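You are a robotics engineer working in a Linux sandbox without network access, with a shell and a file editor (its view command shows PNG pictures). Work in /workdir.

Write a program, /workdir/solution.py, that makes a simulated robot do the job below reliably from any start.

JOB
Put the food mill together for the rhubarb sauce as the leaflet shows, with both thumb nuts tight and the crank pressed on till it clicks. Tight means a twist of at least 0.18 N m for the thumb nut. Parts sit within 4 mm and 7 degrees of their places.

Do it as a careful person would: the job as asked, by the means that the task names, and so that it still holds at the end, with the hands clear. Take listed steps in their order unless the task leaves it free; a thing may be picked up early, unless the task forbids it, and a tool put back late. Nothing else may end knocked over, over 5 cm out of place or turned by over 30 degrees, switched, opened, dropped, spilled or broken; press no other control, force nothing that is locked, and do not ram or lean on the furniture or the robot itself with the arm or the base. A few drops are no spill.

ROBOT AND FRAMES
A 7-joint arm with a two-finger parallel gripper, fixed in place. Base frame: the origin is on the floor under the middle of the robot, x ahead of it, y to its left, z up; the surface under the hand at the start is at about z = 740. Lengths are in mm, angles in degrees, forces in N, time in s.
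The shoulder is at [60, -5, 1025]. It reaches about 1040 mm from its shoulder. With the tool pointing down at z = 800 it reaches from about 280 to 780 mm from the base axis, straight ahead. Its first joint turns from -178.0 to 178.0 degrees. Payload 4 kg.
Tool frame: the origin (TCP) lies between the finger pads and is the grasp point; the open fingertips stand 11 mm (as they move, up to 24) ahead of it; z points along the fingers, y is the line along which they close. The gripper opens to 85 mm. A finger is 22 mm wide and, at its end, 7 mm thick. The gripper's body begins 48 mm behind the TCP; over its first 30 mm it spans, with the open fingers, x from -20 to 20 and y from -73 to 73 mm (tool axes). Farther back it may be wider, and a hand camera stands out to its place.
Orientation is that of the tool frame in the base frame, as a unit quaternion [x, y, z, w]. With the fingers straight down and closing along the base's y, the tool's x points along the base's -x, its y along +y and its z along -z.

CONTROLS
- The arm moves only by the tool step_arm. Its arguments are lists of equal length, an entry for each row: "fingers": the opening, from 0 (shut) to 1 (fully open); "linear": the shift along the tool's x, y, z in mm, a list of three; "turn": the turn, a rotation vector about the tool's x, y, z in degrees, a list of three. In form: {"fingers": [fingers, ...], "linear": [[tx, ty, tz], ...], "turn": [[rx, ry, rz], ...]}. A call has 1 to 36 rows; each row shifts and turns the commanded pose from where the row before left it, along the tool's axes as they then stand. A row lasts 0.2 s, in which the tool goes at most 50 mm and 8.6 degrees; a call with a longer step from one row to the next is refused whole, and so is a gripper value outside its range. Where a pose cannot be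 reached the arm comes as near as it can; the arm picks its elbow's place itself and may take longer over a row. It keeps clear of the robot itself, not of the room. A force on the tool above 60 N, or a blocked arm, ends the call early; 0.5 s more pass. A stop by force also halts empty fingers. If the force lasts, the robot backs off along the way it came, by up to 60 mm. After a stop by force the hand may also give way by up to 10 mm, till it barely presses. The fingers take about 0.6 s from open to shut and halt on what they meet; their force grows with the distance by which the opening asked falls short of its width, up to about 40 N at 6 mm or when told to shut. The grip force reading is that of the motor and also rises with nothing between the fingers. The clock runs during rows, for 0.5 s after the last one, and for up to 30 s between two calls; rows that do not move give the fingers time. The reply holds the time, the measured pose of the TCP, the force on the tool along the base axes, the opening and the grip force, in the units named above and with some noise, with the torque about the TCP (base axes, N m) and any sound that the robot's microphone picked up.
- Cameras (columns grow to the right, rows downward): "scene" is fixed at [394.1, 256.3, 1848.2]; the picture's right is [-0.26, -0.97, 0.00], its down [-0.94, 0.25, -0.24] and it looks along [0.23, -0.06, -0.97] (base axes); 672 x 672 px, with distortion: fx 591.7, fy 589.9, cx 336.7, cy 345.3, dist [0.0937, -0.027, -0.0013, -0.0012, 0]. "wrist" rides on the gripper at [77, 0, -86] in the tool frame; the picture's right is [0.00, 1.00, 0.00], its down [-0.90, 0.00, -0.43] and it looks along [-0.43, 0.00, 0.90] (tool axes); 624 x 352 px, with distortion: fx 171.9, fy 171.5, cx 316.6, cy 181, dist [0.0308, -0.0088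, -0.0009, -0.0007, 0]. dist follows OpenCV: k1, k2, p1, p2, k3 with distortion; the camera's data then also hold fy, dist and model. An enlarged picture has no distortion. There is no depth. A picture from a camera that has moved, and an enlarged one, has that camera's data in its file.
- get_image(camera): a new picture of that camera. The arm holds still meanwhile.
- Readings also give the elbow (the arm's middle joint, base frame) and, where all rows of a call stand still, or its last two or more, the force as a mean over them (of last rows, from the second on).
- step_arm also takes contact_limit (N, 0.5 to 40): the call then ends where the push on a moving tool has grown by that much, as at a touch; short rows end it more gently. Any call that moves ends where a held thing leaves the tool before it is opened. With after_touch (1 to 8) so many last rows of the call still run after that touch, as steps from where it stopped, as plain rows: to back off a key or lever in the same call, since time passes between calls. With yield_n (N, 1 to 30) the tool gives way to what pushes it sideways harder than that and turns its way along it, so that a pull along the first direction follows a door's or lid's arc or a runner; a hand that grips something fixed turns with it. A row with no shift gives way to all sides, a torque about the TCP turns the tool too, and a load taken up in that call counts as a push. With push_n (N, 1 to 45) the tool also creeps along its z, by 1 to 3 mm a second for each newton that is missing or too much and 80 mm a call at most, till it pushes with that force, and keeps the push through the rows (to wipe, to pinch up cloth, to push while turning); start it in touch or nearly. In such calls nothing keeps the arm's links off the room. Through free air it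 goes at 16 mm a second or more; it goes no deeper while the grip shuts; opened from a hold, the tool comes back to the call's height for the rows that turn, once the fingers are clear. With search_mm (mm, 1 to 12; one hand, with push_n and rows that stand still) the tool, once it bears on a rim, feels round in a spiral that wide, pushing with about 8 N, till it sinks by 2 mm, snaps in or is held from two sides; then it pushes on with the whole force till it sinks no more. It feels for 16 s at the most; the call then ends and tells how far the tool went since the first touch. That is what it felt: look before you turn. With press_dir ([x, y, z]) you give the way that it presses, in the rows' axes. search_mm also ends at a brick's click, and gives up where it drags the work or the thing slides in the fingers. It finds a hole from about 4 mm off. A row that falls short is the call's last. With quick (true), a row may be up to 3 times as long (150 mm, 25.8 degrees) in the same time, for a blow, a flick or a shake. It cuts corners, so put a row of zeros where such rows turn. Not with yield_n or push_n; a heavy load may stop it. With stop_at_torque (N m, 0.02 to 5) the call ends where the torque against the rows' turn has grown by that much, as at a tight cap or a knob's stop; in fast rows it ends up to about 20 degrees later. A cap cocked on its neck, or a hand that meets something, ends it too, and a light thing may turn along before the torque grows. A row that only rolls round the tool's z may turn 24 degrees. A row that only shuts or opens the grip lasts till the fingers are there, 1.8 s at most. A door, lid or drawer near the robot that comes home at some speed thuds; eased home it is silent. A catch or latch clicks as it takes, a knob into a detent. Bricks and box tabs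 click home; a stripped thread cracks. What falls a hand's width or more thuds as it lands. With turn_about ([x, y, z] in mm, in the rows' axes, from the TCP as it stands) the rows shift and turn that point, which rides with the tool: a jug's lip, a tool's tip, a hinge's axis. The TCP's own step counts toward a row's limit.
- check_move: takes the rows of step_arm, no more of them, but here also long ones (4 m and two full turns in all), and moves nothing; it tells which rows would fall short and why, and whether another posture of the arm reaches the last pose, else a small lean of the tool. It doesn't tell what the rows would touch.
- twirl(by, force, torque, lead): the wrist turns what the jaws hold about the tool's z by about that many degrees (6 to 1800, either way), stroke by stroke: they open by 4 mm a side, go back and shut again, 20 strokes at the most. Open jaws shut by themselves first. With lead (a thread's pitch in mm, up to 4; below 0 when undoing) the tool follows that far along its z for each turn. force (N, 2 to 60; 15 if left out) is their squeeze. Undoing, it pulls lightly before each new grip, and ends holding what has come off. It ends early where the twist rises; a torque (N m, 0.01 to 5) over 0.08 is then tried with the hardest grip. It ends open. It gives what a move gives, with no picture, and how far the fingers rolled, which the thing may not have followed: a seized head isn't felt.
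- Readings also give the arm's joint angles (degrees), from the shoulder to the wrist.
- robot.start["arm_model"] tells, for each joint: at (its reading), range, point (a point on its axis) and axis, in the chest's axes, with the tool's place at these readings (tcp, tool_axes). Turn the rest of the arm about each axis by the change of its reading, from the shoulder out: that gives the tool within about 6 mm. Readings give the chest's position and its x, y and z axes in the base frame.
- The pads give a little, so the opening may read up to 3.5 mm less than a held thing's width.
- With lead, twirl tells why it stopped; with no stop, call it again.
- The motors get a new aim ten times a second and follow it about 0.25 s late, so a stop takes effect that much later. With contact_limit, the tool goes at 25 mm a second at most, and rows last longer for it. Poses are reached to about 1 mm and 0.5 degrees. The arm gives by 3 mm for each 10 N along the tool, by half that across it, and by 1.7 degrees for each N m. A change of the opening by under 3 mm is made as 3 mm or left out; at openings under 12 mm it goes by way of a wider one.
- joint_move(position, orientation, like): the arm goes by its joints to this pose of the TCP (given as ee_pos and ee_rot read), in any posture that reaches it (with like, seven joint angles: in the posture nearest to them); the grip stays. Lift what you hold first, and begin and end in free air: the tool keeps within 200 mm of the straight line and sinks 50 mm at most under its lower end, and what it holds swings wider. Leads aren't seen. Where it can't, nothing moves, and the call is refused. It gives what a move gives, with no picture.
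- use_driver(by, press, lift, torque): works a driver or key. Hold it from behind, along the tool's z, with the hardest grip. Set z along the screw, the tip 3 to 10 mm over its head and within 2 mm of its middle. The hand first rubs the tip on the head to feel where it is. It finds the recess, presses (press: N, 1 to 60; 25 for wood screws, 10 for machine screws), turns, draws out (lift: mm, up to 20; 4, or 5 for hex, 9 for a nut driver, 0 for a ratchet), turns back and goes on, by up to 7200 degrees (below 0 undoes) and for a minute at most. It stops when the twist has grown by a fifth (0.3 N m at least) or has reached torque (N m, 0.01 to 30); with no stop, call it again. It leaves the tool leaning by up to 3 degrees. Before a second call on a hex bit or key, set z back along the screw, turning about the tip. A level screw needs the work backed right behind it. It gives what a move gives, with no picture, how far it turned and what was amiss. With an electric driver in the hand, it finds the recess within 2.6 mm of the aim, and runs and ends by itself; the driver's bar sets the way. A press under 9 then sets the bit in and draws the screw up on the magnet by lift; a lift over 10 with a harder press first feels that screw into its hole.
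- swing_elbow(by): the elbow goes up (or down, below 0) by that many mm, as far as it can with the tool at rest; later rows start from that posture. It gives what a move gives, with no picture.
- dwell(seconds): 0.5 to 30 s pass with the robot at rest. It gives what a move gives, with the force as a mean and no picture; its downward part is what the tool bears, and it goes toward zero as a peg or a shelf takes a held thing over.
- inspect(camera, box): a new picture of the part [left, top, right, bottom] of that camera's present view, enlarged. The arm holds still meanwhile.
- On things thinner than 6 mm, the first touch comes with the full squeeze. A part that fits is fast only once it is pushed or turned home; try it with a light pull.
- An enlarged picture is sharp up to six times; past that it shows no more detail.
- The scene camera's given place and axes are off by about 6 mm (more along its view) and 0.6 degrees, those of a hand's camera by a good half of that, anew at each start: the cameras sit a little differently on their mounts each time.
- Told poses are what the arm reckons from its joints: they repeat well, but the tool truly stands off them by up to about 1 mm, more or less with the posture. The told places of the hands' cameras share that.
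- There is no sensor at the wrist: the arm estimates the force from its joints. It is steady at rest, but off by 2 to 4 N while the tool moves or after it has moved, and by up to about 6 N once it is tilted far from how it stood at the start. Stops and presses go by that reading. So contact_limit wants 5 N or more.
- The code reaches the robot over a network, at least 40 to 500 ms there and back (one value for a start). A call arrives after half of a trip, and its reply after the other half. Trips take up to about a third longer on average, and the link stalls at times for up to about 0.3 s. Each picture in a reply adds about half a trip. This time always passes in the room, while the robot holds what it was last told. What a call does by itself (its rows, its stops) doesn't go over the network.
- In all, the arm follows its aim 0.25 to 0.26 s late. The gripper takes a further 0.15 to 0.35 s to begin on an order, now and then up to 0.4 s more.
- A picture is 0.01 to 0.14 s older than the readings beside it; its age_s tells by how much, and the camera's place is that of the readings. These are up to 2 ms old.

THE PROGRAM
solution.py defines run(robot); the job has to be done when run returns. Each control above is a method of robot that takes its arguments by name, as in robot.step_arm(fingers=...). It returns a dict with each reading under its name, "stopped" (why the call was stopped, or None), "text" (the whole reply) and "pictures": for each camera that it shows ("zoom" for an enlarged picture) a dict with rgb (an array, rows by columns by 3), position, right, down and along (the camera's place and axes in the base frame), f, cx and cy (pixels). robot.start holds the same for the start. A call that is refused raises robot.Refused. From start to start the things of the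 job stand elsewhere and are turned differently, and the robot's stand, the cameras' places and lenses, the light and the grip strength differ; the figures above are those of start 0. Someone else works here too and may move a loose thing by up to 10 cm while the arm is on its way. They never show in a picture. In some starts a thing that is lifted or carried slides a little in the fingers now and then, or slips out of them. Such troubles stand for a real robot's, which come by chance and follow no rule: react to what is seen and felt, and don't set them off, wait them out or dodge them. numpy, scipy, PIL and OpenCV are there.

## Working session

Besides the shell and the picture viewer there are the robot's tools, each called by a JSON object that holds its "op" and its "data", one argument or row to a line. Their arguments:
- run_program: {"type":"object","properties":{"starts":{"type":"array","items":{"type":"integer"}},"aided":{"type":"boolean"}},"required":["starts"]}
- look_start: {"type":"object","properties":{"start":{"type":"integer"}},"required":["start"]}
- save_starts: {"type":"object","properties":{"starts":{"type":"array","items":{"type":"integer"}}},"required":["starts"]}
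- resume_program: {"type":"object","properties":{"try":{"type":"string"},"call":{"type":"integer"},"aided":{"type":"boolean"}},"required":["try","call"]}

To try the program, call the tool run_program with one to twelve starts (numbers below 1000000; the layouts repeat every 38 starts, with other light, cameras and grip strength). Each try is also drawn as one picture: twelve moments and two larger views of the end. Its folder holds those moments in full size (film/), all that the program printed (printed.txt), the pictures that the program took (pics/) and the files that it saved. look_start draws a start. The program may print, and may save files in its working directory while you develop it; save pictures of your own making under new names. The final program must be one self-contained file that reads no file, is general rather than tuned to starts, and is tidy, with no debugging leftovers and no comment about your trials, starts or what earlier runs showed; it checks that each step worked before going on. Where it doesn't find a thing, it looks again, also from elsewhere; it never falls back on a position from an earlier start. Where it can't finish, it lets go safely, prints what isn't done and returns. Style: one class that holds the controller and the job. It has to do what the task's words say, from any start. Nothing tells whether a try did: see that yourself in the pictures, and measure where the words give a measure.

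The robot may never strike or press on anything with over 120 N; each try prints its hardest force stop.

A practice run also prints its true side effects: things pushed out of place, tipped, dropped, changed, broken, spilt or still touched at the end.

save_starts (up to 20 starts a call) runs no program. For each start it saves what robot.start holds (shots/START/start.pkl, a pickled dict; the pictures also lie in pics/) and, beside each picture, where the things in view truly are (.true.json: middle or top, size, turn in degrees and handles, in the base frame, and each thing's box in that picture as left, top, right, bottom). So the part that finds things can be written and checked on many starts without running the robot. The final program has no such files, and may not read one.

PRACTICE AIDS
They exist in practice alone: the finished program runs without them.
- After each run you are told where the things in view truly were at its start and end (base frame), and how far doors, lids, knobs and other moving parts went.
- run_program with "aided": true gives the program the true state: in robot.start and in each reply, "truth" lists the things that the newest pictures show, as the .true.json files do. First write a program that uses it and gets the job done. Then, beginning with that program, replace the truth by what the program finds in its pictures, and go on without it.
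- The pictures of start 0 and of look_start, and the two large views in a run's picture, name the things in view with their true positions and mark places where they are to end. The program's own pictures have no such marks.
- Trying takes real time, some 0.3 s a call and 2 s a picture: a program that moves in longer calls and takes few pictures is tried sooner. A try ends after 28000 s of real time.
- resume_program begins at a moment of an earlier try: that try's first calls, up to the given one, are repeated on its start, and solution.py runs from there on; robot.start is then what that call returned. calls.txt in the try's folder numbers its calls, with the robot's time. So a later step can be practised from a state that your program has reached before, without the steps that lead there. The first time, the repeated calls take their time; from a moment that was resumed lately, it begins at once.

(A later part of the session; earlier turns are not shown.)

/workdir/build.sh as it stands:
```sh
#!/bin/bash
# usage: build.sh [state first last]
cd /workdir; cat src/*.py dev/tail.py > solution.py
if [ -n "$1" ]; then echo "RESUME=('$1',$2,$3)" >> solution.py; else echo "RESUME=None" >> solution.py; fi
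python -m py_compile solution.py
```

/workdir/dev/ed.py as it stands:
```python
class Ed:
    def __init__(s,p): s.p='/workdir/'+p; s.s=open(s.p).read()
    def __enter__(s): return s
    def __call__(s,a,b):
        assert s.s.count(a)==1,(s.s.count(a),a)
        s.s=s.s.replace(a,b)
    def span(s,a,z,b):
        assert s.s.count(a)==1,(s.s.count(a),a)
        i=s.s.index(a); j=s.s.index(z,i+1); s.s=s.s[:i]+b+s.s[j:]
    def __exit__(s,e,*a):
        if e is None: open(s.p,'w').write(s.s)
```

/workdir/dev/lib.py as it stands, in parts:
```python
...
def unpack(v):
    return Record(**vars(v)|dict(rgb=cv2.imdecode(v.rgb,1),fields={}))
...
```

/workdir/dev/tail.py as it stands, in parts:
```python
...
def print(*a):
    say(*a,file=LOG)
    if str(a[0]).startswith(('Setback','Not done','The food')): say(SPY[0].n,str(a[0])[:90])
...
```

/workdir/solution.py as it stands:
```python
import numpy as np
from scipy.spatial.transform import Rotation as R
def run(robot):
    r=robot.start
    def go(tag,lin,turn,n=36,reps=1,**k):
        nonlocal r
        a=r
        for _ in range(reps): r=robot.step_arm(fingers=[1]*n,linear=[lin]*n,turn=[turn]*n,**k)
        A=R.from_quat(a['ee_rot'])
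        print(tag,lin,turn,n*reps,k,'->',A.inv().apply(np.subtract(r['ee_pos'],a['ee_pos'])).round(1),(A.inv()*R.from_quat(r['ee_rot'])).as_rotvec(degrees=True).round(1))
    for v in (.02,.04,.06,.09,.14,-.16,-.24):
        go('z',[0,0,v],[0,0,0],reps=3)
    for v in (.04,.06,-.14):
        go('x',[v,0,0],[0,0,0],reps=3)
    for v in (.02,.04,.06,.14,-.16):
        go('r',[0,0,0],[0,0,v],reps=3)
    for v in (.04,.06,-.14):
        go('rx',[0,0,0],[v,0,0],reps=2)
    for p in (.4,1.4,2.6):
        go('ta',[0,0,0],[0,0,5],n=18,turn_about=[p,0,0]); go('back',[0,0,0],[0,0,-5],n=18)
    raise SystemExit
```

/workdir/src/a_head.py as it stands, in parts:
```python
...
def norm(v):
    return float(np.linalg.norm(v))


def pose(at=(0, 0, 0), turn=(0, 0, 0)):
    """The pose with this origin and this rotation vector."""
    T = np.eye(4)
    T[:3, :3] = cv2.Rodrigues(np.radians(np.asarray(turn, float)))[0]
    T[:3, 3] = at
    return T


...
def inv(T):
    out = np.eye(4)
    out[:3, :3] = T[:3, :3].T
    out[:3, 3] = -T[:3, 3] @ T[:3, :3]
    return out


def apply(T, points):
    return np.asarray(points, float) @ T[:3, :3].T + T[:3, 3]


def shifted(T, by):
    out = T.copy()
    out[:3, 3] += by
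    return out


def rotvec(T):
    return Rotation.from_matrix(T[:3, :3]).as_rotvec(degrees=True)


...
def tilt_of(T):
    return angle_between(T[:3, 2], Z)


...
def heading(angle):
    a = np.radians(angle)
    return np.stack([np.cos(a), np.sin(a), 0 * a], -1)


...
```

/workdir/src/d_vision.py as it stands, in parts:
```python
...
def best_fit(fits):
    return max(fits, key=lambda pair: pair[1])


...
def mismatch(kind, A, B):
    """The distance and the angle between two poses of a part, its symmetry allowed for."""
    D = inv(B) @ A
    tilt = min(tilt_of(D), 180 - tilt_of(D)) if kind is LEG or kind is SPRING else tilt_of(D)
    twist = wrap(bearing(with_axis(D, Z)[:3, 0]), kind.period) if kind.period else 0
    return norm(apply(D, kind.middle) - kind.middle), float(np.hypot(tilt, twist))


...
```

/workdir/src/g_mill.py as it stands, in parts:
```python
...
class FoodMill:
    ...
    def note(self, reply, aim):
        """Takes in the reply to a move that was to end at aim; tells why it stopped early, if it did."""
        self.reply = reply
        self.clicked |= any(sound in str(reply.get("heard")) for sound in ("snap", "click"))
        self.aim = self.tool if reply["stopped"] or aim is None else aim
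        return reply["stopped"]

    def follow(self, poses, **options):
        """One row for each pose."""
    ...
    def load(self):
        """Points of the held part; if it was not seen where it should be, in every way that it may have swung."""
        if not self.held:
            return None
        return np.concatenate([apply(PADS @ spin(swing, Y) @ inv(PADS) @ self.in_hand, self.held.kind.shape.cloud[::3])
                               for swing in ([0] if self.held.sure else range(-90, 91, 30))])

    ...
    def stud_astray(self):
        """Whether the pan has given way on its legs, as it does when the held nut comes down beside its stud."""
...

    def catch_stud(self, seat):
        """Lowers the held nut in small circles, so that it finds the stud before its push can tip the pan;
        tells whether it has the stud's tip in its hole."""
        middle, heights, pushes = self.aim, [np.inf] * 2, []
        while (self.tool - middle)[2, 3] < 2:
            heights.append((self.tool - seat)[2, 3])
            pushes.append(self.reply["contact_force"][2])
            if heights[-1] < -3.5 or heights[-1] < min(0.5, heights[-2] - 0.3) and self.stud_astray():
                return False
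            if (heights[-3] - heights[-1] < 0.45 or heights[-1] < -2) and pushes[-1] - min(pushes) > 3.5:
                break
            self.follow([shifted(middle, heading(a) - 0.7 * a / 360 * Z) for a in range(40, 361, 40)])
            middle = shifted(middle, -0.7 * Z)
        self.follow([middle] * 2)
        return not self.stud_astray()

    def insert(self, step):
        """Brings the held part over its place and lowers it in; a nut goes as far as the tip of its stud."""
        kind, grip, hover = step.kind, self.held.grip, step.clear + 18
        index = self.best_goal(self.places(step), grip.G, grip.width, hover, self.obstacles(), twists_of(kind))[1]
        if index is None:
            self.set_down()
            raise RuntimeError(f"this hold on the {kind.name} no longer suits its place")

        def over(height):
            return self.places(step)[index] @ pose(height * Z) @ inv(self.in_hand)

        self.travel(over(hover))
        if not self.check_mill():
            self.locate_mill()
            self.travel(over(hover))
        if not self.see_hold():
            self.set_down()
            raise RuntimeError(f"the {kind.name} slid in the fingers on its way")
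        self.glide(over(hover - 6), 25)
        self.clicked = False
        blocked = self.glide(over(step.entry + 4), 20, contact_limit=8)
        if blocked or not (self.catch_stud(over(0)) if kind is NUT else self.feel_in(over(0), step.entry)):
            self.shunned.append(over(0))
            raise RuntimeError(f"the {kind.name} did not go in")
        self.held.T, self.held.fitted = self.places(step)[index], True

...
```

{"op": "run_program", "data": {
  "starts": [38],
  "aided": true
}}

```text
start 38: the program ran to its end; ended at 432 s after 57 calls; force stops 0; side effects: none; picture: runs/037_start38/film.png
truly, at the start (base frame, mm): mill stand middle [734.0, 162.0, 755.0], turned -92.0 degrees; mill leg middle [526.0, 347.0, 790.0], turned 84.0 degrees; mill leg middle [576.0, 342.0, 790.0], turned 84.0 degrees; mill leg middle [626.0, 337.0, 790.0], turned 84.0 degrees; sauce bowl middle [517.0, 523.0, 771.0], turned 29.0 degrees; mill pan middle [759.0, 547.0, 784.0], turned 53.0 degrees; sieve disc middle [690.0, -50.0, 759.0], turned 91.0 degrees; mill paddle middle [554.0, -12.0, 793.0], turned 118.0 degrees; mill spring middle [608.0, -191.0, 759.0], turned 10.0 degrees; mill bridge middle [780.0, -118.0, 759.0], turned -89.0 degrees; thumb nut middle [604.0, -243.0, 756.0], turned -78.0 degrees; thumb nut middle [744.0, -269.0, 752.0], turned 175.0 degrees; mill crank middle [532.0, -276.0, 757.0], turned -179.0 degrees; mill parts board middle [660.0, -120.0, 750.0], turned -89.0 degrees
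truly, at the end (base frame, mm): mill stand middle [734.0, 162.0, 755.0], turned -92.0 degrees; mill leg middle [526.0, 347.0, 790.0], turned 84.0 degrees; mill leg middle [576.0, 342.0, 790.0], turned 84.0 degrees; mill leg middle [626.0, 337.0, 790.0], turned 84.0 degrees; sauce bowl middle [517.0, 523.0, 771.0], turned 29.0 degrees; mill pan middle [759.0, 547.0, 784.0], turned 53.0 degrees; sieve disc middle [690.0, -50.0, 759.0], turned 91.0 degrees; mill paddle middle [554.0, -12.0, 793.0], turned 118.0 degrees; mill spring middle [608.0, -191.0, 759.0], turned 10.0 degrees; mill bridge middle [780.0, -118.0, 759.0], turned -89.0 degrees; thumb nut middle [604.0, -243.0, 756.0], turned -78.0 degrees; thumb nut middle [744.0, -269.0, 752.0], turned 175.0 degrees; mill crank middle [532.0, -276.0, 757.0], turned -179.0 degrees; mill parts board middle [660.0, -120.0, 750.0], turned -89.0 degrees
z [0, 0, 0.02] [0, 0, 0] 108 {} -> [ 0.  -0.2  0. ] [0. 0. 0.]
z [0, 0, 0.04] [0, 0, 0] 108 {} -> [0. 0. 0.] [0. 0. 0.]
z [0, 0, 0.06] [0, 0, 0] 108 {} -> [-0.1  0.2 10.7] [0. 0. 0.]
z [0, 0, 0.09] [0, 0, 0] 108 {} -> [-0.1 -0.1 10.7] [0. 0. 0.]
z [0, 0, 0.14] [0, 0, 0] 108 {} -> [ 0.  -0.1 11.1] [0. 0. 0.]
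z [0, 0, -0.16] [0, 0, 0] 108 {} -> [ -0.2  -0.2 -22.1] [-0.1 -0.   0. ]
z [0, 0, -0.24] [0, 0, 0] 108 {} -> [ -0.1  -0.  -21.8] [ 0.1  0.  -0. ]
x [0.04, 0, 0] [0, 0, 0] 108 {} -> [0.1 0.1 0.1] [0. 0. 0.]
x [0.06, 0, 0] [0, 0, 0] 108 {} -> [11.2  0.3  0.4] [-0.1 -0.   0. ]
x [-0.14, 0, 0] [0, 0, 0] 108 {} -> [-10.8   0.6  -0.4] [ 0.1  0.  -0. ]
r [0, 0, 0] [0, 0, 0.02] 108 {} -> [ 0.1  0.  -0. ] [0.  0.  2.1]
r [0, 0, 0] [0, 0, 0.04] 108 {} -> [-0.1  0.1 -0. ] [ 0.  -0.1  4.5]
r [0, 0, 0] [0, 0, 0.06] 108 {} -> [-0.9 -0.6  0.3] [0.  0.1 6.4]
r [0, 0, 0] [0, 0, 0.14] 108 {} -> [ 0.4 -0.2  0.3] [ 0.1 -0.  15.2]
r [0, 0, 0] [0, 0, -0.16] 108 {} -> [ 0.   0.2 -0.7] [ -0.3  -0.1 -17.3]
rx [0, 0, 0] [0.04, 0, 0] 72 {} -> [ 0.4 -0.3  0.5] [3.  0.1 0. ]
rx [0, 0, 0] [0.06, 0, 0] 72 {} -> [ 0.4 -0.1 -0.1] [ 4.3 -0.   0.1]
rx [0, 0, 0] [-0.14, 0, 0] 72 {} -> [-0.3  0.7 -0.1] [-10.    0.   -0.1]
ta [0, 0, 0] [0, 0, 5] 18 {'turn_about': [0.4, 0, 0]} -> [ 1.7 -2.3  1.2] [-0.2  0.  52.8]
back [0, 0, 0] [0, 0, -5] 18 {} -> [-0.4 -0.6  0.1] [ -0.1  -0.  -90.1]
ta [0, 0, 0] [0, 0, 5] 18 {'turn_about': [1.4, 0, 0]} -> [ 1.3 -1.3  0.3] [ 0.3 -0.3 90.3]
back [0, 0, 0] [0, 0, -5] 18 {} -> [ 0.1  0.4 -0.2] [ -0.2   0.2 -90.6]
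ta [0, 0, 0] [0, 0, 5] 18 {'turn_about': [2.6, 0, 0]} -> [ 2.4 -2.  -0.2] [ 0.2  0.1 90.2]
back [0, 0, 0] [0, 0, -5] 18 {} -> [-0.4  0.  -0.4] [ -0.1   0.  -89.8]
```

```bash
cd /workdir && python - <<'EOF'
import sys; sys.path.insert(0,'/workdir/dev')
from ed import Ed
with Ed('src/g_mill.py') as e:
    e('''        """One row for each pose."""
        pivot = pose(options.get("turn_about", (0, 0, 0)))
        for first in range(0, len(poses), 36):
            chunk = poses[first:first + 36]
            steps = [inv(A @ pivot) @ B @ pivot for A, B in zip([self.aim] + chunk, chunk)]
            stopped = self.note(self.robot.step_arm(
                fingers=[self.asked_opening / 85] * len(steps), linear=[D[:3, 3].round(4).tolist() for D in steps],
                turn=[rotvec(D).round(4).tolist() for D in steps], **options), chunk[-1])
            if stopped:
                return stopped
        return None
''','''        """One row for each pose.  The arm takes shifts in tenths of a millimetre, so each row makes up for
        the rounding of the one before."""
        pivot = pose(options.get("turn_about", (0, 0, 0)))
        for first in range(0, len(poses), 36):
            T, shifts, turns = self.aim @ pivot, [], []
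            for goal in poses[first:first + 36]:
                D = inv(T) @ goal @ pivot
                shifts.append(D[:3, 3].round(1).tolist())
                turns.append(rotvec(D).round(2).tolist())
                T = T @ pose(shifts[-1], turns[-1])
            fingers = [self.asked_opening / 85] * len(shifts)
            reply = self.robot.step_arm(fingers=fingers, linear=shifts, turn=turns, **options)
            if stopped := self.note(reply, T @ inv(pivot)):
                return stopped
        return None
''')
    e('''        if norm((self.tool - start)[:2, 3]) > 0.9 or not np.allclose(self.aim, start, atol=0.01):
''','''        if norm((self.tool - start)[:2, 3]) > 0.9 or max(mismatch(PAN, self.aim, start)) > 0.5:
''')
    e("turn_about=apply(inv(start), axis).round(3).tolist())","turn_about=apply(inv(start), axis).round(1).tolist())")
EOF
grep -n "def mismatch" -A12 src/*.py; grep -n "def pose" -A8 src/a_head.py; grep -n "def inv" -A6 src/a_head.py; grep -n "def between" -A6 src/a_head.py
```

```text
src/d_vision.py:132:def mismatch(kind, A, B):
src/d_vision.py-133-    """The distance and the angle between two poses of a part, its symmetry allowed for."""
src/d_vision.py-134-    D = inv(B) @ A
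src/d_vision.py-135-    tilt = min(tilt_of(D), 180 - tilt_of(D)) if kind is LEG or kind is SPRING else tilt_of(D)
src/d_vision.py-136-    twist = wrap(bearing(with_axis(D, Z)[:3, 0]), kind.period) if kind.period else 0
src/d_vision.py-137-    return norm(apply(D, kind.middle) - kind.middle), float(np.hypot(tilt, twist))
src/d_vision.py-138-
src/d_vision.py-139-
src/d_vision.py-140-def shrunk(view, image, scale):
src/d_vision.py-141-    """A smaller copy of the view with this image, and maps of its edges in twelve directions."""
src/d_vision.py-142-    image = cv2.resize(image, None, fx=scale, fy=scale, interpolation=cv2.INTER_AREA)
src/d_vision.py-143-    field = edge_field(image, np.float32 if image.ndim == 2 else None)
src/d_vision.py-144-    maps = (edge_response(field, np.float32(np.pi * k / 6)) for k in range(12))
27:def pose(at=(0, 0, 0), turn=(0, 0, 0)):
28-    """The pose with this origin and this rotation vector."""
29-    T = np.eye(4)
30-    T[:3, :3] = cv2.Rodrigues(np.radians(np.asarray(turn, float)))[0]
31-    T[:3, 3] = at
32-    return T
33-
34-
35-def spin(angle, axis=Z):
48:def inv(T):
49-    out = np.eye(4)
50-    out[:3, :3] = T[:3, :3].T
51-    out[:3, 3] = -T[:3, 3] @ T[:3, :3]
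52-    return out
53-
54-
102:def between(A, B, s):
103-    T = A @ pose(turn=s * rotvec(inv(A) @ B))
104-    T[:3, 3] = A[:3, 3] + s * (B[:3, 3] - A[:3, 3])
105-    return T
106-
107-
108-# ---------------------------------------------------------------- the arm
```

```bash
cd /workdir && python - <<'EOF'
import sys; sys.path.insert(0,'/workdir/dev')
from ed import Ed
with Ed('src/g_mill.py') as e:
    e("max(mismatch(PAN, self.aim, start)) > 0.5:","(np.abs(self.aim - start) > [0.01, 0.01, 0.01, 0.3]).any():")
EOF
./build.sh 033_start121/state_661.pkl 10 11; cat dev/exp_tug.py >> solution.py; echo "OFFS=[('H',0,0),('S',0,0),('H',2,0),('S',2,0),('H',0,-2),('S',0,-2),('H',-2,0),('S',-2,0),('H',0,2),('S',0,2),('H',3,0),('S',3,0),('H',0,-3),('S',0,-3),('H',0,3),('S',0,3),('H',1,0),('H',0,-1),('H',0,0),('S',4.5,0)]" >> solution.py
```

```text
(no output)
```

{"op": "resume_program", "data": {
  "try": "033_start121",
  "call": 661,
  "aided": true
}}

```text
start 121: the program ran to its end; ended at 1760 s after 415 calls; force stops 0; side effects: mill nut1 is still touched; picture: runs/038_start121/film.png
truly, at the start (base frame, mm): mill stand middle [526.0, 146.0, 755.0], turned 29.0 degrees; mill leg middle [489.0, 330.0, 790.0], turned 87.0 degrees; mill leg middle [539.0, 327.0, 790.0], turned 87.0 degrees; mill leg middle [589.0, 324.0, 790.0], turned 87.0 degrees; sauce bowl middle [506.0, 497.0, 771.0], turned -112.0 degrees; mill pan middle [695.0, 492.0, 784.0], turned 120.0 degrees; sieve disc middle [526.0, -245.0, 759.0], turned 32.0 degrees; mill paddle middle [483.0, -32.0, 794.0], turned -95.0 degrees; mill spring middle [551.0, -161.0, 759.0], turned 85.0 degrees; mill bridge middle [720.0, -120.0, 759.0], turned -90.0 degrees; thumb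 nut middle [448.0, -116.0, 755.0], turned -17.0 degrees; thumb nut middle [631.0, -164.0, 756.0], turned 87.0 degrees; mill crank middle [743.0, 18.0, 755.0], turned 136.0 degrees; mill parts board middle [600.0, -120.0, 750.0], turned -90.0 degrees
truly, at the end (base frame, mm): mill stand middle [526.0, 146.0, 755.0], turned 29.0 degrees; mill leg middle [492.0, 207.0, 795.0], turned -158.0 degrees; mill leg middle [491.0, 83.0, 795.0], turned -149.0 degrees; mill leg middle [597.0, 141.0, 795.0], turned -122.0 degrees; sauce bowl middle [528.0, 146.0, 775.0], turned 100.0 degrees; mill pan middle [526.0, 129.0, 864.0], turned 149.0 degrees; sieve disc middle [531.0, 137.0, 844.0], turned -64.0 degrees; mill paddle middle [532.0, 133.0, 881.0], turned 146.0 degrees; mill bridge middle [532.0, 133.0, 890.0], turned 150.0 degrees; thumb nut middle [470.0, 170.0, 907.0], turned -49.0 degrees; thumb nut middle [586.0, 108.0, 909.0], turned -159.0 degrees; mill crank middle [743.0, 18.0, 755.0], turned 136.0 degrees; mill parts board middle [600.0, -120.0, 750.0], turned -90.0 degrees; food mill leaflet middle [924.0, 105.0, 873.0], turned -89.0 degrees; mill pan board middle [605.0, 423.0, 751.0], turned -93.0 degrees
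```

```bash
cd /workdir; grep "^@E" runs/038*/log.txt | sed 's/\/-0/\/0/g; s/  */ /g' | cut -c1-330
```

```text
@E 0 H (0, 0) z911 t0 3.9/0 3.4/1 2.7/1 2.4/0 1.5/-3 1.3/-2 0.3/-2 -0.2/-1 -0.1/0 -0.1/0 -0.2/3 -0.5/4 -0.3/4 | stud [-2.3 0.5] rel [ 1.3 -0. ] z903 t0 bz886 bt0 | TW rel [0.7 0.1] z903 t0 bz886 bt0 | TUG [ 0.4 -2.9 1. ] dF-8 rel [0.7 0.5] z904 t0 bz887 bt0
@E 1 S (0, 0) z911 t0 3.6/0 3.7/0 2.5/-1 2.6/-1 1.0/-1 1.4/-1 0.2/-1 0.5/-2 0.2/-1 0.0/-1 -0.2/0 -0.3/2 | stud [-0. 1.] rel [ 0.4 -1.2] z903 t0 bz886 bt0 | TW rel [ 1. -0.5] z903 t0 bz886 bt0 | TUG [ 0.2 -2.9 1.3] dF-7 rel [ 0. -0.] z905 t0 bz887 bt1
@E 2 H (2, 0) z911 t0 3.3/0 3.1/0 2.5/-1 1.8/-2 1.3/-4 0.6/-2 0.3/0 -0.2/-1 -0.1/0 -0.2/0 -0.3/3 -0.4/3 -0.6/2 | stud [1. 1.7] rel [ 0.4 -1.3] z903 t0 bz886 bt0 | TW rel [ 1.2 -0.5] z903 t0 bz887 bt0 | TUG [ 0.9 -2.8 1. ] dF-8 rel [1.1 0. ] z904 t0 bz887 bt0
@E 3 S (2, 0) z911 t0 3.6/0 3.5/0 2.4/-1 2.4/0 2.5/-1 1.1/-2 0.3/-3 0.5/1 0.0/2 0.0/2 -0.1/4 -0.2/5 | stud [ 0.8 -0.6] rel [-0.4 0.7] z903 t1 bz886 bt0 | TW rel [-0.3 1.3] z903 t0 bz887 bt0 | TUG [-0.1 -2.7 0.5] dF-8 rel [-0.5 1.3] z904 t0 bz887 bt0
@E 4 H (0, -2) z910 t0 3.7/0 3.2/-1 2.9/0 2.2/0 1.8/0 0.7/1 0.4/0 0.5/1 0.4/0 0.4/3 0.1/5 0.1/5 | stud [ 0.3 -2.6] rel [-0.7 0.4] z903 t0 bz886 bt0 | TW rel [-0.3 1. ] z903 t0 bz887 bt0 | TUG [ 0.2 -2. 1.1] dF-8 rel [-2.2 0.8] z904 t0 bz887 bt0
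@E 5 S (0, -2) z910 t0 4.7/0 3.3/0 3.5/0 2.4/-1 2.6/-1 1.4/-1 1.6/-1 1.2/0 1.2/1 1.1/3 | stud [0.2 0.3] rel [-0.3 -2. ] z904 t0 bz886 bt0 | TW rel [2. 1.] z905 t0 bz887 bt0 | TUG [-0.6 -1.6 1. ] dF-2 rel [ 1.3 -1.8] z906 t0 bz886 bt0
@E 6 H (-2, 0) z911 t0 4.0/0 3.3/-2 3.0/-2 2.5/-2 1.7/-1 1.3/-3 0.5/-1 0.7/-1 0.6/1 0.6/2 0.6/2 | stud [-0.3 -0.6] rel [-1. 0.6] z903 t0 bz886 bt0 | TW rel [-0.9 0.6] z903 t0 bz887 bt0 | TUG [ 0.8 -2.6 1.6] dF-8 rel [-1.9 1.7] z905 t0 bz887 bt1
@E 7 S (-2, 0) z910 t0 3.6/0 3.4/0 3.5/0 2.1/0 2.6/0 0.9/0 0.9/0 0.8/0 0.6/2 0.6/3 0.5/3 | stud [-0.9 -0.6] rel [-1. 0.5] z903 t0 bz887 bt0 | TW rel [-2. 0.3] z903 t0 bz887 bt0 | TUG [ 0.7 -2.8 1.4] dF-7 rel [-2.3 0.7] z904 t0 bz887 bt0
@E 8 H (0, 2) z911 t0 3.9/0 3.5/-1 3.1/0 2.9/1 2.0/-1 1.5/-2 1.4/1 1.3/2 0.6/2 0.6/3 0.4/3 | stud [-0.4 1.6] rel [-1. 0.3] z903 t0 bz886 bt0 | TW rel [-1.2 1.1] z903 t0 bz887 bt0 | TUG [ 0. -2.8 1.2] dF-8 rel [-2.4 1.2] z904 t0 bz887 bt0
@E 9 S (0, 2) z910 t0 4.2/0 3.0/-1 3.1/-1 2.0/-1 2.1/-1 0.7/-3 0.7/-3 0.7/-2 0.5/0 0.5/1 0.5/2 | stud [-0.5 0.5] rel [-0.6 1.1] z903 t0 bz886 bt0 | TW rel [-0.1 1.5] z903 t0 bz887 bt0 | TUG [ 0.9 -2.9 1.3] dF-6 rel [-2.2 1.3] z905 t0 bz887 bt1
@E 10 H (3, 0) z910 t0 3.9/0 3.4/-1 2.9/0 2.1/0 1.7/0 1.7/-1 1.7/1 1.7/1 1.6/2 | stud [0.4 0.8] rel [ 2.2 -0.1] z904 t0 bz886 bt0 | TW rel [3.4 5.1] z905 t0 bz887 bt0 | TUG [-1.1 -1.8 0. ] dF-6 rel [4.9 1. ] z905 t0 bz886 bt0
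@E 11 S (3, 0) z910 t0 4.4/0 3.3/0 3.4/0 2.3/0 2.4/0 1.8/1 1.8/3 1.8/3 | stud [-0.1 -0. ] rel [2.7 0.4] z904 t0 bz886 bt0 | TW rel [2.1 6.3] z905 t0 bz887 bt0 | TUG [ 0.1 -2.7 0.8] dF-3 rel [6.2 1.2] z906 t0 bz886 bt0
@E 12 H (0, -3) z910 t0 3.6/0 3.4/0 2.7/0 2.3/-1 1.7/-2 1.7/1 1.7/3 1.7/2 1.7/4 | stud [ 0.6 -0.2] rel [-1.1 -2.6] z904 t0 bz886 bt0 | TW rel [2.9 1.4] z905 t0 bz887 bt0 | TUG [-0.6 -2.5 0.8] dF-7 rel [ 2.4 -1.4] z905 t0 bz886 bt0
@E 13 S (0, -3) z910 t0 4.2/0 3.1/0 3.1/0 2.3/0 2.3/0 1.8/1 1.8/2 1.8/3 | stud [-0.1 0.2] rel [-0. -3.5] z904 t0 bz886 bt0 | TW rel [4.1 2. ] z905 t0 bz887 bt0 | TUG [-0.6 -2.7 0.4] dF-5 rel [ 2.6 -1.4] z905 t0 bz886 bt0
@E 14 H (0, 3) z910 t0 3.5/0 3.6/-1 2.3/-4 2.0/-3 1.4/-3 1.1/0 0.9/-1 0.8/0 0.7/2 0.7/2 | stud [0.5 2.3] rel [-0.8 0.8] z903 t0 bz887 bt0 | TW rel [-0.5 1.5] z903 t0 bz887 bt0 | TUG [ 0.1 -3. 1.2] dF-8 rel [-1.6 1.8] z905 t0 bz887 bt0
@E 15 S (0, 3) z910 t0 3.7/0 3.6/0 2.3/-2 2.6/-2 1.7/-3 1.7/-3 0.5/-1 0.5/-1 -0.3/-2 -0.4/-2 -0.3/-2 -1.7/-2 -1.6/-2 | stud [ 7.2 12.1] rel [-7.6 -9.3] z901 t1 bz890 bt6 | TW rel [ -4.4 -10.9] z900 t1 bz890 bt6 | TUG [-0.1 -2.8 3.2] dF1 rel [-5.3 -8.1] z903 t1 bz890 bt6
@E stuck z909 t1 bz890 bt6
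```

```bash
cd /workdir && cat dev/lib.py | head -40; for f in runs/033_start*/log.txt; do echo -n "${f:14:3}: "; grep "astray pan" $f | awk '{printf "%s %s; ", $1, $5}'; echo; done; grep -n "^def fit" -A52 src/d_vision.py
```

```text
import glob,pickle,json,sys,time
for _f in sorted(glob.glob('/workdir/src/*.py')): exec(compile(open(_f).read(),_f,'exec'))
np.set_printoptions(suppress=True,precision=2,linewidth=200)
def tile(ims,cols,out,labels=None):
    h=max(i.shape[0] for i in ims);w=max(i.shape[1] for i in ims)
    o=np.zeros((h*((len(ims)+cols-1)//cols),w*cols,3),np.uint8)
    for k,i in enumerate(ims):
        i=np.ascontiguousarray(i[:,:,::-1])
        if labels: cv2.putText(i,str(labels[k]),(3,15),0,.5,(0,0,0),3);cv2.putText(i,str(labels[k]),(3,15),0,.5,(0,255,255),1)
        o[h*(k//cols):h*(k//cols)+i.shape[0],w*(k%cols):w*(k%cols)+i.shape[1]]=i
    cv2.imwrite(out,o)
def mkview(pic,cam,mounts=None):
    T=pose(pic['position']); T[:3,:3]=np.c_[pic['right'],pic['down'],pic['along']]
    T=frame(T[:3,3],T[:3,1],T[:3,2])
    if mounts: T=T@mounts[cam]
    return Record(rgb=pic['rgb'],T=T,f=pic['f'],centre=np.array([pic['cx'],pic['cy']]),fields={},others=[],camera=cam,doubt=.3 if cam=='wrist' else 2)
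def overlay(v,shape,T,sc=1,crop=None,others=None):
    im=cv2.resize(v.rgb,None,fx=sc,fy=sc,interpolation=cv2.INTER_CUBIC)
    _,px,_=outline_in(v,shape,T,v.others if others is None else others); px=(px+.5)*sc-.5
    for u in np.round(px).astype(int):
        if 0<=u[0]<im.shape[1]-1 and 0<=u[1]<im.shape[0]-1:
            im[u[1],u[0]]=(0,255,0)
            if sc>1.2: cv2.circle(im,(int(u[0]),int(u[1])),1,(0,255,0),-1)
    if crop and len(px):
        lo=np.maximum(px.min(0)-crop,0).astype(int);hi=np.maximum((px.max(0)+crop).astype(int),lo+5); im=im[lo[1]:hi[1],lo[0]:hi[0]]
    return im
KINDS={k.name:k for k in (STAND,BOWL,LEG,PAN,DISC,PADDLE,SPRING,BRIDGE,NUT,CRANK,PARTS_BOARD,PAN_BOARD,LEAFLET)}
def loadm(f):
    s=FoodMill.__new__(FoodMill); d=pickle.load(open('/workdir/runs/'+f,'rb')); vars(s).update(d)
    for t in s.things: t.kind=KINDS[t.kind]
    s.held=s.things[d['held'][0]] if d['held'] else None
    return s
def survey_data(f):
    d=pickle.load(open(f,'rb')); tiles=[mkview(p|dict(rgb=cv2.imdecode(p['rgb'],1)),'scene') for p in d['tiles']]
    names={t['name'] for t in d['truth']}
    return tiles,d['truth']+[t for t in d['start']['truth'] if t['name'] not in names]
def unpack(v):
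    return Record(**vars(v)|dict(rgb=cv2.imdecode(v.rgb,1),fields={}))
def loadfit(f):
    name,T0,T,tool,views,truth=pickle.load(open(f,'rb'))
100: @493 0.69; @499 0.66; @685 0.65; 
117: @568 0.71; @768 0.70; @770 0.68; @773 0.68; 
118: @525 0.69; @674 0.73; 
120: @492 0.82; @497 0.71; @657 0.79; @767 0.75; 
121: @541 0.67; @543 0.67; @546 0.66; @704 0.55; @707 0.60; 
122: @486 0.62; @541 0.68; @544 0.71; @546 0.71; @711 0.80; @715 0.74; 
123: @540 0.81; @598 0.56; @649 0.71; @653 0.69; @805 0.76; @809 0.76; 
124: @536 0.64; @538 0.78; @540 0.76; @544 0.73; @705 0.69; 
125: @494 0.72; @497 0.69; @501 0.71; @705 0.67; 
126: @500 0.64; @653 0.72; 
127: @676 0.69; @878 0.77; @882 0.76; 
128: @586 0.64; @636 0.78; @640 0.77; @795 0.65; 
85:def fit(kind, T, views, slack=(20,) * 6, reaches=(3, 2, 1.2, 0.8), prior=None, axes=None):
86-    """Moves the pose T till the shape's contour lies on the views' edges.  slack tells how far it
87-    may stray from prior, along and about the frame axes.  Gives the pose and the share that fits."""
88-    prior = T if prior is None else prior
89-    axes = pose(apply(prior, kind.middle)) if axes is None else axes
90-    stiffness = 1 / np.square(np.r_[slack, np.repeat([v.doubt for v in views], 3)])
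91-    state = np.zeros(len(stiffness))
92-    D = inv(axes) @ T @ inv(prior) @ axes
93-    state[:6] = np.r_[D[:3, 3], rotvec(D)]
94-    shifts = state[6:].reshape(-1, 3)
95-    for reach in reaches:
96-        pairs = [match_edges(v, kind, shifted(T, s), reach) for v, s in zip(views, shifts)]
97-        for width in (reach, 0.6 * reach, 0.4 * reach, 0.4 * reach):
98-            A, b = np.diag(stiffness), -stiffness * state
99-            for i, (points, planes, weight, _) in enumerate(pairs):
100-                points = apply(T, points)
101-                error = ((points + shifts[i] - views[i].T[:3, 3]) * planes).sum(1)
102-                J = np.zeros((len(points), len(state)))
103-                J[:, :3] = planes @ axes[:3, :3]
104-                J[:, 3:6] = np.radians(np.cross(points - apply(axes, state[:3]), planes) @ axes[:3, :3])
105-                J[:, 6 + 3 * i:9 + 3 * i] = planes
106-                w = weight / (1 + (error / width) ** 2) ** 2 / 0.4 ** 2
107-                A += J.T @ (J * w[:, None])
108-                b -= J.T @ (w * error)
109-            state += np.linalg.solve(A, b)
110-            T = axes @ pose(state[:3], state[3:6]) @ inv(axes) @ prior
111-    support = np.concatenate([match_edges(v, kind, shifted(T, s), kind.blur)[3] for v, s in zip(views, shifts)])
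112-    return T, float(support.sum() / max(len(support), 25))
113-
114-
115-def best_fit(fits):
116-    return max(fits, key=lambda pair: pair[1])
117-
118-
119-def favouring_first(fits, margin):
120-    return max(fits, key=lambda pair: pair[1] + margin * (pair is fits[0]))
121-
122-
123-def distinct(kind, fits, count, apart=(3, 10)):
124-    """The best of the (pose, share) pairs, leaving out those that repeat a better one."""
125-    kept = []
126-    for T, share in sorted(fits, key=lambda pair: -pair[1]):
127-        if len(kept) < count and all(max(np.divide(mismatch(kind, T, other), apart)) > 1 for other, _ in kept):
128-            kept.append((T, share))
129-    return kept
130-
131-
132-def mismatch(kind, A, B):
133-    """The distance and the angle between two poses of a part, its symmetry allowed for."""
134-    D = inv(B) @ A
135-    tilt = min(tilt_of(D), 180 - tilt_of(D)) if kind is LEG or kind is SPRING else tilt_of(D)
136-    twist = wrap(bearing(with_axis(D, Z)[:3, 0]), kind.period) if kind.period else 0
137-    return norm(apply(D, kind.middle) - kind.middle), float(np.hypot(tilt, twist))
```

```bash
cd /workdir && cat > dev/astray2.py <<'EOF'
exec(open('/workdir/dev/lib.py').read())
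import re
cases=[]
for f in sorted(glob.glob('runs/033_start*/v/*_astray.pkl')):
    name,T0,T,tool,views,truth=pickle.load(open(f,'rb')); cases.append((f[14:24],unpack(views[0]),T0,tool,truth))
for k in range(16):
    v,tool,ih,P,B,truth=pickle.load(open(f'runs/038_start121/v/tug_{k}a.pkl','rb')); cases.append((f'tug{k}',unpack(v),P,tool,truth))
for tag,v,P,tool,truth in cases:
    v.doubt=.01
    tn=min([t for t in truth if 'nut' in t['name']],key=lambda t:norm(tool[:3,3]-t['centre'])); tb=[t for t in truth if 'bridge' in t['name']][0]
    c=np.array(tn['centre']); td=min(norm(p[:2]-c[:2]) for p in apply(pose(tb['centre'],tb['yaw']*Z),STUDS))
    d=lambda T:min(norm(p[:2]-c[:2]) for p in apply(T,STUDS))
    A,a=best_fit(fit(PAN,shifted(P,aside),[v],(5,5,1,.001,.001,3),(5,3,2,1.2,.8)) for aside in [0*X,*8*heading(np.arange(0,360,60))])
    B,b=fit(PAN,A,[v],(5,5,2,3,3,3),(5,3,2,1.2,.8))
    C,cc=best_fit(fit(PAN,shifted(P,aside),[v],(5,5,2,3,3,3),(5,3,2,1.2,.8)) for aside in [0*X,*8*heading(np.arange(0,360,60))])
    print(f"{tag:11s} true d{td:4.1f} t{tb['tilt']} | lev {a:.2f} d{d(A):4.1f} | then {b:.2f} d{d(B):4.1f} t{tilt_of(B):.1f} | free {cc:.2f} d{d(C):4.1f} t{tilt_of(C):.1f}")
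EOF
python dev/astray2.py
```

```text
100/v/0493  true d 1.2 t0 | lev 0.69 d 1.2 | then 0.70 d 1.1 t0.2 | free 0.66 d 1.4 t0.6
100/v/0499  true d 1.2 t0 | lev 0.66 d 1.2 | then 0.69 d 1.4 t0.3 | free 0.69 d 1.4 t0.3
100/v/0685  true d 0.6 t1 | lev 0.65 d 1.3 | then 0.69 d 0.5 t0.6 | free 0.69 d 0.5 t0.6
117/v/0568  true d 0.4 t0 | lev 0.71 d 1.0 | then 0.74 d 0.5 t0.5 | free 0.67 d 0.8 t0.9
117/v/0768  true d 0.9 t0 | lev 0.70 d 0.4 | then 0.68 d 0.7 t0.6 | free 0.67 d 0.7 t0.6
117/v/0770  true d 1.8 t0 | lev 0.68 d 0.7 | then 0.68 d 1.1 t0.6 | free 0.69 d 1.1 t0.6
117/v/0773  true d 1.4 t0 | lev 0.68 d 0.3 | then 0.68 d 1.3 t0.5 | free 0.66 d 1.4 t0.8
118/v/0525  true d 1.4 t0 | lev 0.69 d 1.6 | then 0.66 d 1.0 t1.7 | free 0.66 d 1.0 t1.7
118/v/0674  true d 1.5 t0 | lev 0.73 d 1.3 | then 0.73 d 2.0 t0.4 | free 0.73 d 2.0 t0.5
120/v/0492  true d 2.0 t0 | lev 0.82 d 0.9 | then 0.84 d 0.8 t0.2 | free 0.79 d 1.2 t0.9
120/v/0497  true d 2.0 t0 | lev 0.71 d 1.2 | then 0.73 d 1.3 t1.3 | free 0.76 d 1.1 t2.0
120/v/0657  true d 1.5 t0 | lev 0.79 d 0.8 | then 0.78 d 0.6 t0.3 | free 0.78 d 0.6 t0.3
120/v/0767  true d 1.7 t0 | lev 0.75 d 0.7 | then 0.81 d 0.9 t1.5 | free 0.78 d 0.5 t1.6
121/v/0541  true d 0.6 t0 | lev 0.67 d 1.5 | then 0.71 d 1.8 t1.1 | free 0.71 d 1.8 t1.1
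121/v/0543  true d 1.6 t0 | lev 0.67 d 1.4 | then 0.70 d 1.6 t1.1 | free 0.67 d 1.5 t0.1
121/v/0546  true d 1.8 t0 | lev 0.66 d 0.9 | then 0.70 d 1.3 t1.0 | free 0.71 d 1.3 t1.2
121/v/0704  true d 7.4 t5 | lev 0.55 d 0.4 | then 0.63 d 1.3 t3.2 | free 0.60 d 5.4 t3.7
121/v/0707  true d 7.0 t6 | lev 0.60 d 1.6 | then 0.68 d 2.5 t1.8 | free 0.63 d 2.9 t2.0
122/v/0486  true d10.2 t0 | lev 0.62 d 9.8 | then 0.73 d 8.4 t1.3 | free 0.66 d12.5 t5.1
122/v/0541  true d 1.7 t0 | lev 0.68 d 1.8 | then 0.69 d 2.1 t1.2 | free 0.69 d 1.3 t1.3
122/v/0544  true d 0.4 t0 | lev 0.71 d 1.6 | then 0.74 d 2.6 t1.4 | free 0.71 d 2.0 t1.1
122/v/0546  true d 1.3 t0 | lev 0.71 d 0.5 | then 0.73 d 1.2 t1.4 | free 0.72 d 1.1 t1.3
122/v/0711  true d 1.3 t0 | lev 0.80 d 1.2 | then 0.79 d 1.8 t0.4 | free 0.75 d 1.4 t1.1
122/v/0715  true d 1.3 t0 | lev 0.74 d 0.7 | then 0.76 d 1.3 t1.1 | free 0.76 d 1.3 t1.2
123/v/0540  true d 5.9 t0 | lev 0.81 d 4.5 | then 0.81 d 4.6 t0.6 | free 0.75 d 2.4 t4.0
123/v/0598  true d 6.4 t0 | lev 0.56 d 6.7 | then 0.73 d 6.7 t0.7 | free 0.57 d 6.3 t0.7
123/v/0649  true d 1.6 t0 | lev 0.71 d 0.4 | then 0.74 d 1.0 t0.8 | free 0.75 d 0.9 t0.7
123/v/0653  true d 1.6 t0 | lev 0.69 d 0.5 | then 0.73 d 0.8 t0.8 | free 0.73 d 0.8 t0.7
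123/v/0805  true d 1.4 t0 | lev 0.76 d 0.1 | then 0.79 d 0.9 t0.5 | free 0.79 d 0.6 t0.3
123/v/0809  true d 1.4 t0 | lev 0.76 d 0.3 | then 0.79 d 1.0 t0.4 | free 0.79 d 1.0 t0.4
124/v/0536  true d 1.3 t0 | lev 0.64 d 2.3 | then 0.71 d 3.3 t1.8 | free 0.68 d 4.3 t2.2
124/v/0538  true d 1.4 t0 | lev 0.78 d 1.3 | then 0.76 d 1.8 t0.8 | free 0.68 d 4.0 t2.2
124/v/0540  true d 0.5 t0 | lev 0.76 d 1.0 | then 0.80 d 1.8 t0.8 | free 0.69 d 4.3 t2.4
124/v/0544  true d 1.4 t0 | lev 0.73 d 0.6 | then 0.78 d 1.9 t0.9 | free 0.79 d 1.9 t0.9
124/v/0705  true d 1.0 t0 | lev 0.69 d 1.4 | then 0.73 d 2.3 t1.1 | free 0.73 d 2.3 t1.1
125/v/0494  true d 0.6 t0 | lev 0.72 d 0.5 | then 0.74 d 0.4 t1.1 | free 0.74 d 0.5 t1.2
125/v/0497  true d 1.3 t0 | lev 0.69 d 0.4 | then 0.69 d 0.3 t0.8 | free 0.69 d 0.3 t0.8
125/v/0501  true d 1.2 t0 | lev 0.71 d 0.8 | then 0.71 d 0.6 t0.7 | free 0.70 d 0.7 t0.7
125/v/0705  true d 1.1 t0 | lev 0.67 d 0.1 | then 0.62 d 1.2 t1.0 | free 0.61 d 1.3 t1.0
126/v/0500  true d 1.6 t0 | lev 0.64 d 1.1 | then 0.65 d 1.1 t0.7 | free 0.65 d 1.1 t0.8
126/v/0653  true d 0.9 t0 | lev 0.72 d 0.3 | then 0.77 d 0.4 t0.4 | free 0.77 d 0.3 t0.4
127/v/0676  true d 0.6 t0 | lev 0.69 d 1.4 | then 0.71 d 0.7 t0.7 | free 0.71 d 1.0 t1.5
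127/v/0878  true d 1.2 t0 | lev 0.77 d 0.8 | then 0.78 d 1.0 t1.2 | free 0.76 d 0.8 t0.5
127/v/0882  true d 0.5 t0 | lev 0.76 d 0.4 | then 0.79 d 0.7 t0.7 | free 0.79 d 0.9 t0.7
128/v/0586  true d 0.6 t0 | lev 0.64 d 3.7 | then 0.70 d 2.7 t0.1 | free 0.76 d 5.5 t6.3
128/v/0636  true d 1.4 t0 | lev 0.78 d 0.6 | then 0.78 d 0.5 t0.1 | free 0.79 d 0.6 t0.1
128/v/0640  true d 0.5 t0 | lev 0.77 d 0.2 | then 0.76 d 0.2 t0.3 | free 0.76 d 0.6 t0.3
128/v/0795  true d 0.9 t0 | lev 0.65 d 0.4 | then 0.65 d 0.3 t0.1 | free 0.65 d 0.6 t0.6
tug0        true d 1.3 t0 | lev 0.80 d 0.9 | then 0.80 d 1.0 t0.7 | free 0.80 d 1.0 t0.7
tug1        true d 1.3 t0 | lev 0.82 d 0.3 | then 0.81 d 0.2 t0.3 | free 0.81 d 0.2 t0.3
tug2        true d 1.2 t0 | lev 0.82 d 0.4 | then 0.82 d 0.5 t0.1 | free 0.75 d 0.6 t2.8
tug3        true d 0.4 t0 | lev 0.74 d 0.8 | then 0.74 d 0.9 t0.0 | free 0.74 d 1.0 t0.1
tug4        true d 1.1 t0 | lev 0.73 d 0.4 | then 0.72 d 0.6 t0.4 | free 0.65 d 1.2 t1.2
tug5        true d 2.0 t0 | lev 0.72 d 1.9 | then 0.72 d 1.9 t0.0 | free 0.72 d 2.0 t0.4
tug6        true d 1.1 t0 | lev 0.75 d 0.8 | then 0.76 d 1.2 t0.3 | free 0.76 d 1.2 t0.3
tug7        true d 1.5 t0 | lev 0.77 d 0.9 | then 0.74 d 0.7 t0.4 | free 0.74 d 0.7 t0.4
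tug8        true d 0.4 t0 | lev 0.73 d 0.7 | then 0.72 d 0.4 t0.2 | free 0.72 d 0.4 t0.2
tug9        true d 1.0 t0 | lev 0.78 d 0.7 | then 0.78 d 0.7 t0.2 | free 0.77 d 0.7 t0.3
tug10       true d 2.6 t0 | lev 0.77 d 3.2 | then 0.79 d 3.9 t0.5 | free 0.78 d 3.8 t0.4
tug11       true d 2.6 t0 | lev 0.77 d 3.4 | then 0.76 d 3.0 t0.3 | free 0.76 d 3.0 t0.3
tug12       true d 3.1 t0 | lev 0.71 d 2.5 | then 0.70 d 2.6 t0.2 | free 0.70 d 2.7 t0.3
tug13       true d 4.2 t0 | lev 0.77 d 3.8 | then 0.77 d 3.8 t0.0 | free 0.77 d 3.8 t0.0
tug14       true d 1.7 t0 | lev 0.76 d 0.9 | then 0.75 d 1.1 t0.4 | free 0.76 d 1.1 t0.4
tug15       true d11.5 t6 | lev 0.63 d 5.9 | then 0.60 d 6.0 t1.4 | free 0.63 d 4.9 t1.1
```

```bash
cd /workdir && python - <<'EOF'
import sys; sys.path.insert(0,'/workdir/dev')
from ed import Ed
s=open('src/g_mill.py').read()
a=s.index('    def catch_stud(self, seat):'); b=s.index('    def insert(self, step):')
s=s[:a]+'''    def catch_stud(self, seat):
        """Lowers the held nut slowly in small loops, so that it finds the stud before its push can tip the pan;
        tells whether it has the stud's tip in its hole."""
        for height in np.arange(4.5, -0.1, -0.5):
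            self.follow([shifted(seat, 0.9 * heading(2 * a) - 0.6 * heading(a) + (height - a / 720) * Z)
                         for a in range(20, 361, 20)])
            stalled = (self.tool - self.aim)[2, 3] > 1.5
            if (stalled or height < 1.2) and self.stud_astray():
                return False
            if stalled:
                break
        return height < 3

'''+s[b:]
open('src/g_mill.py','w').write(s)
EOF
./build.sh
```

```text
(no output)
```

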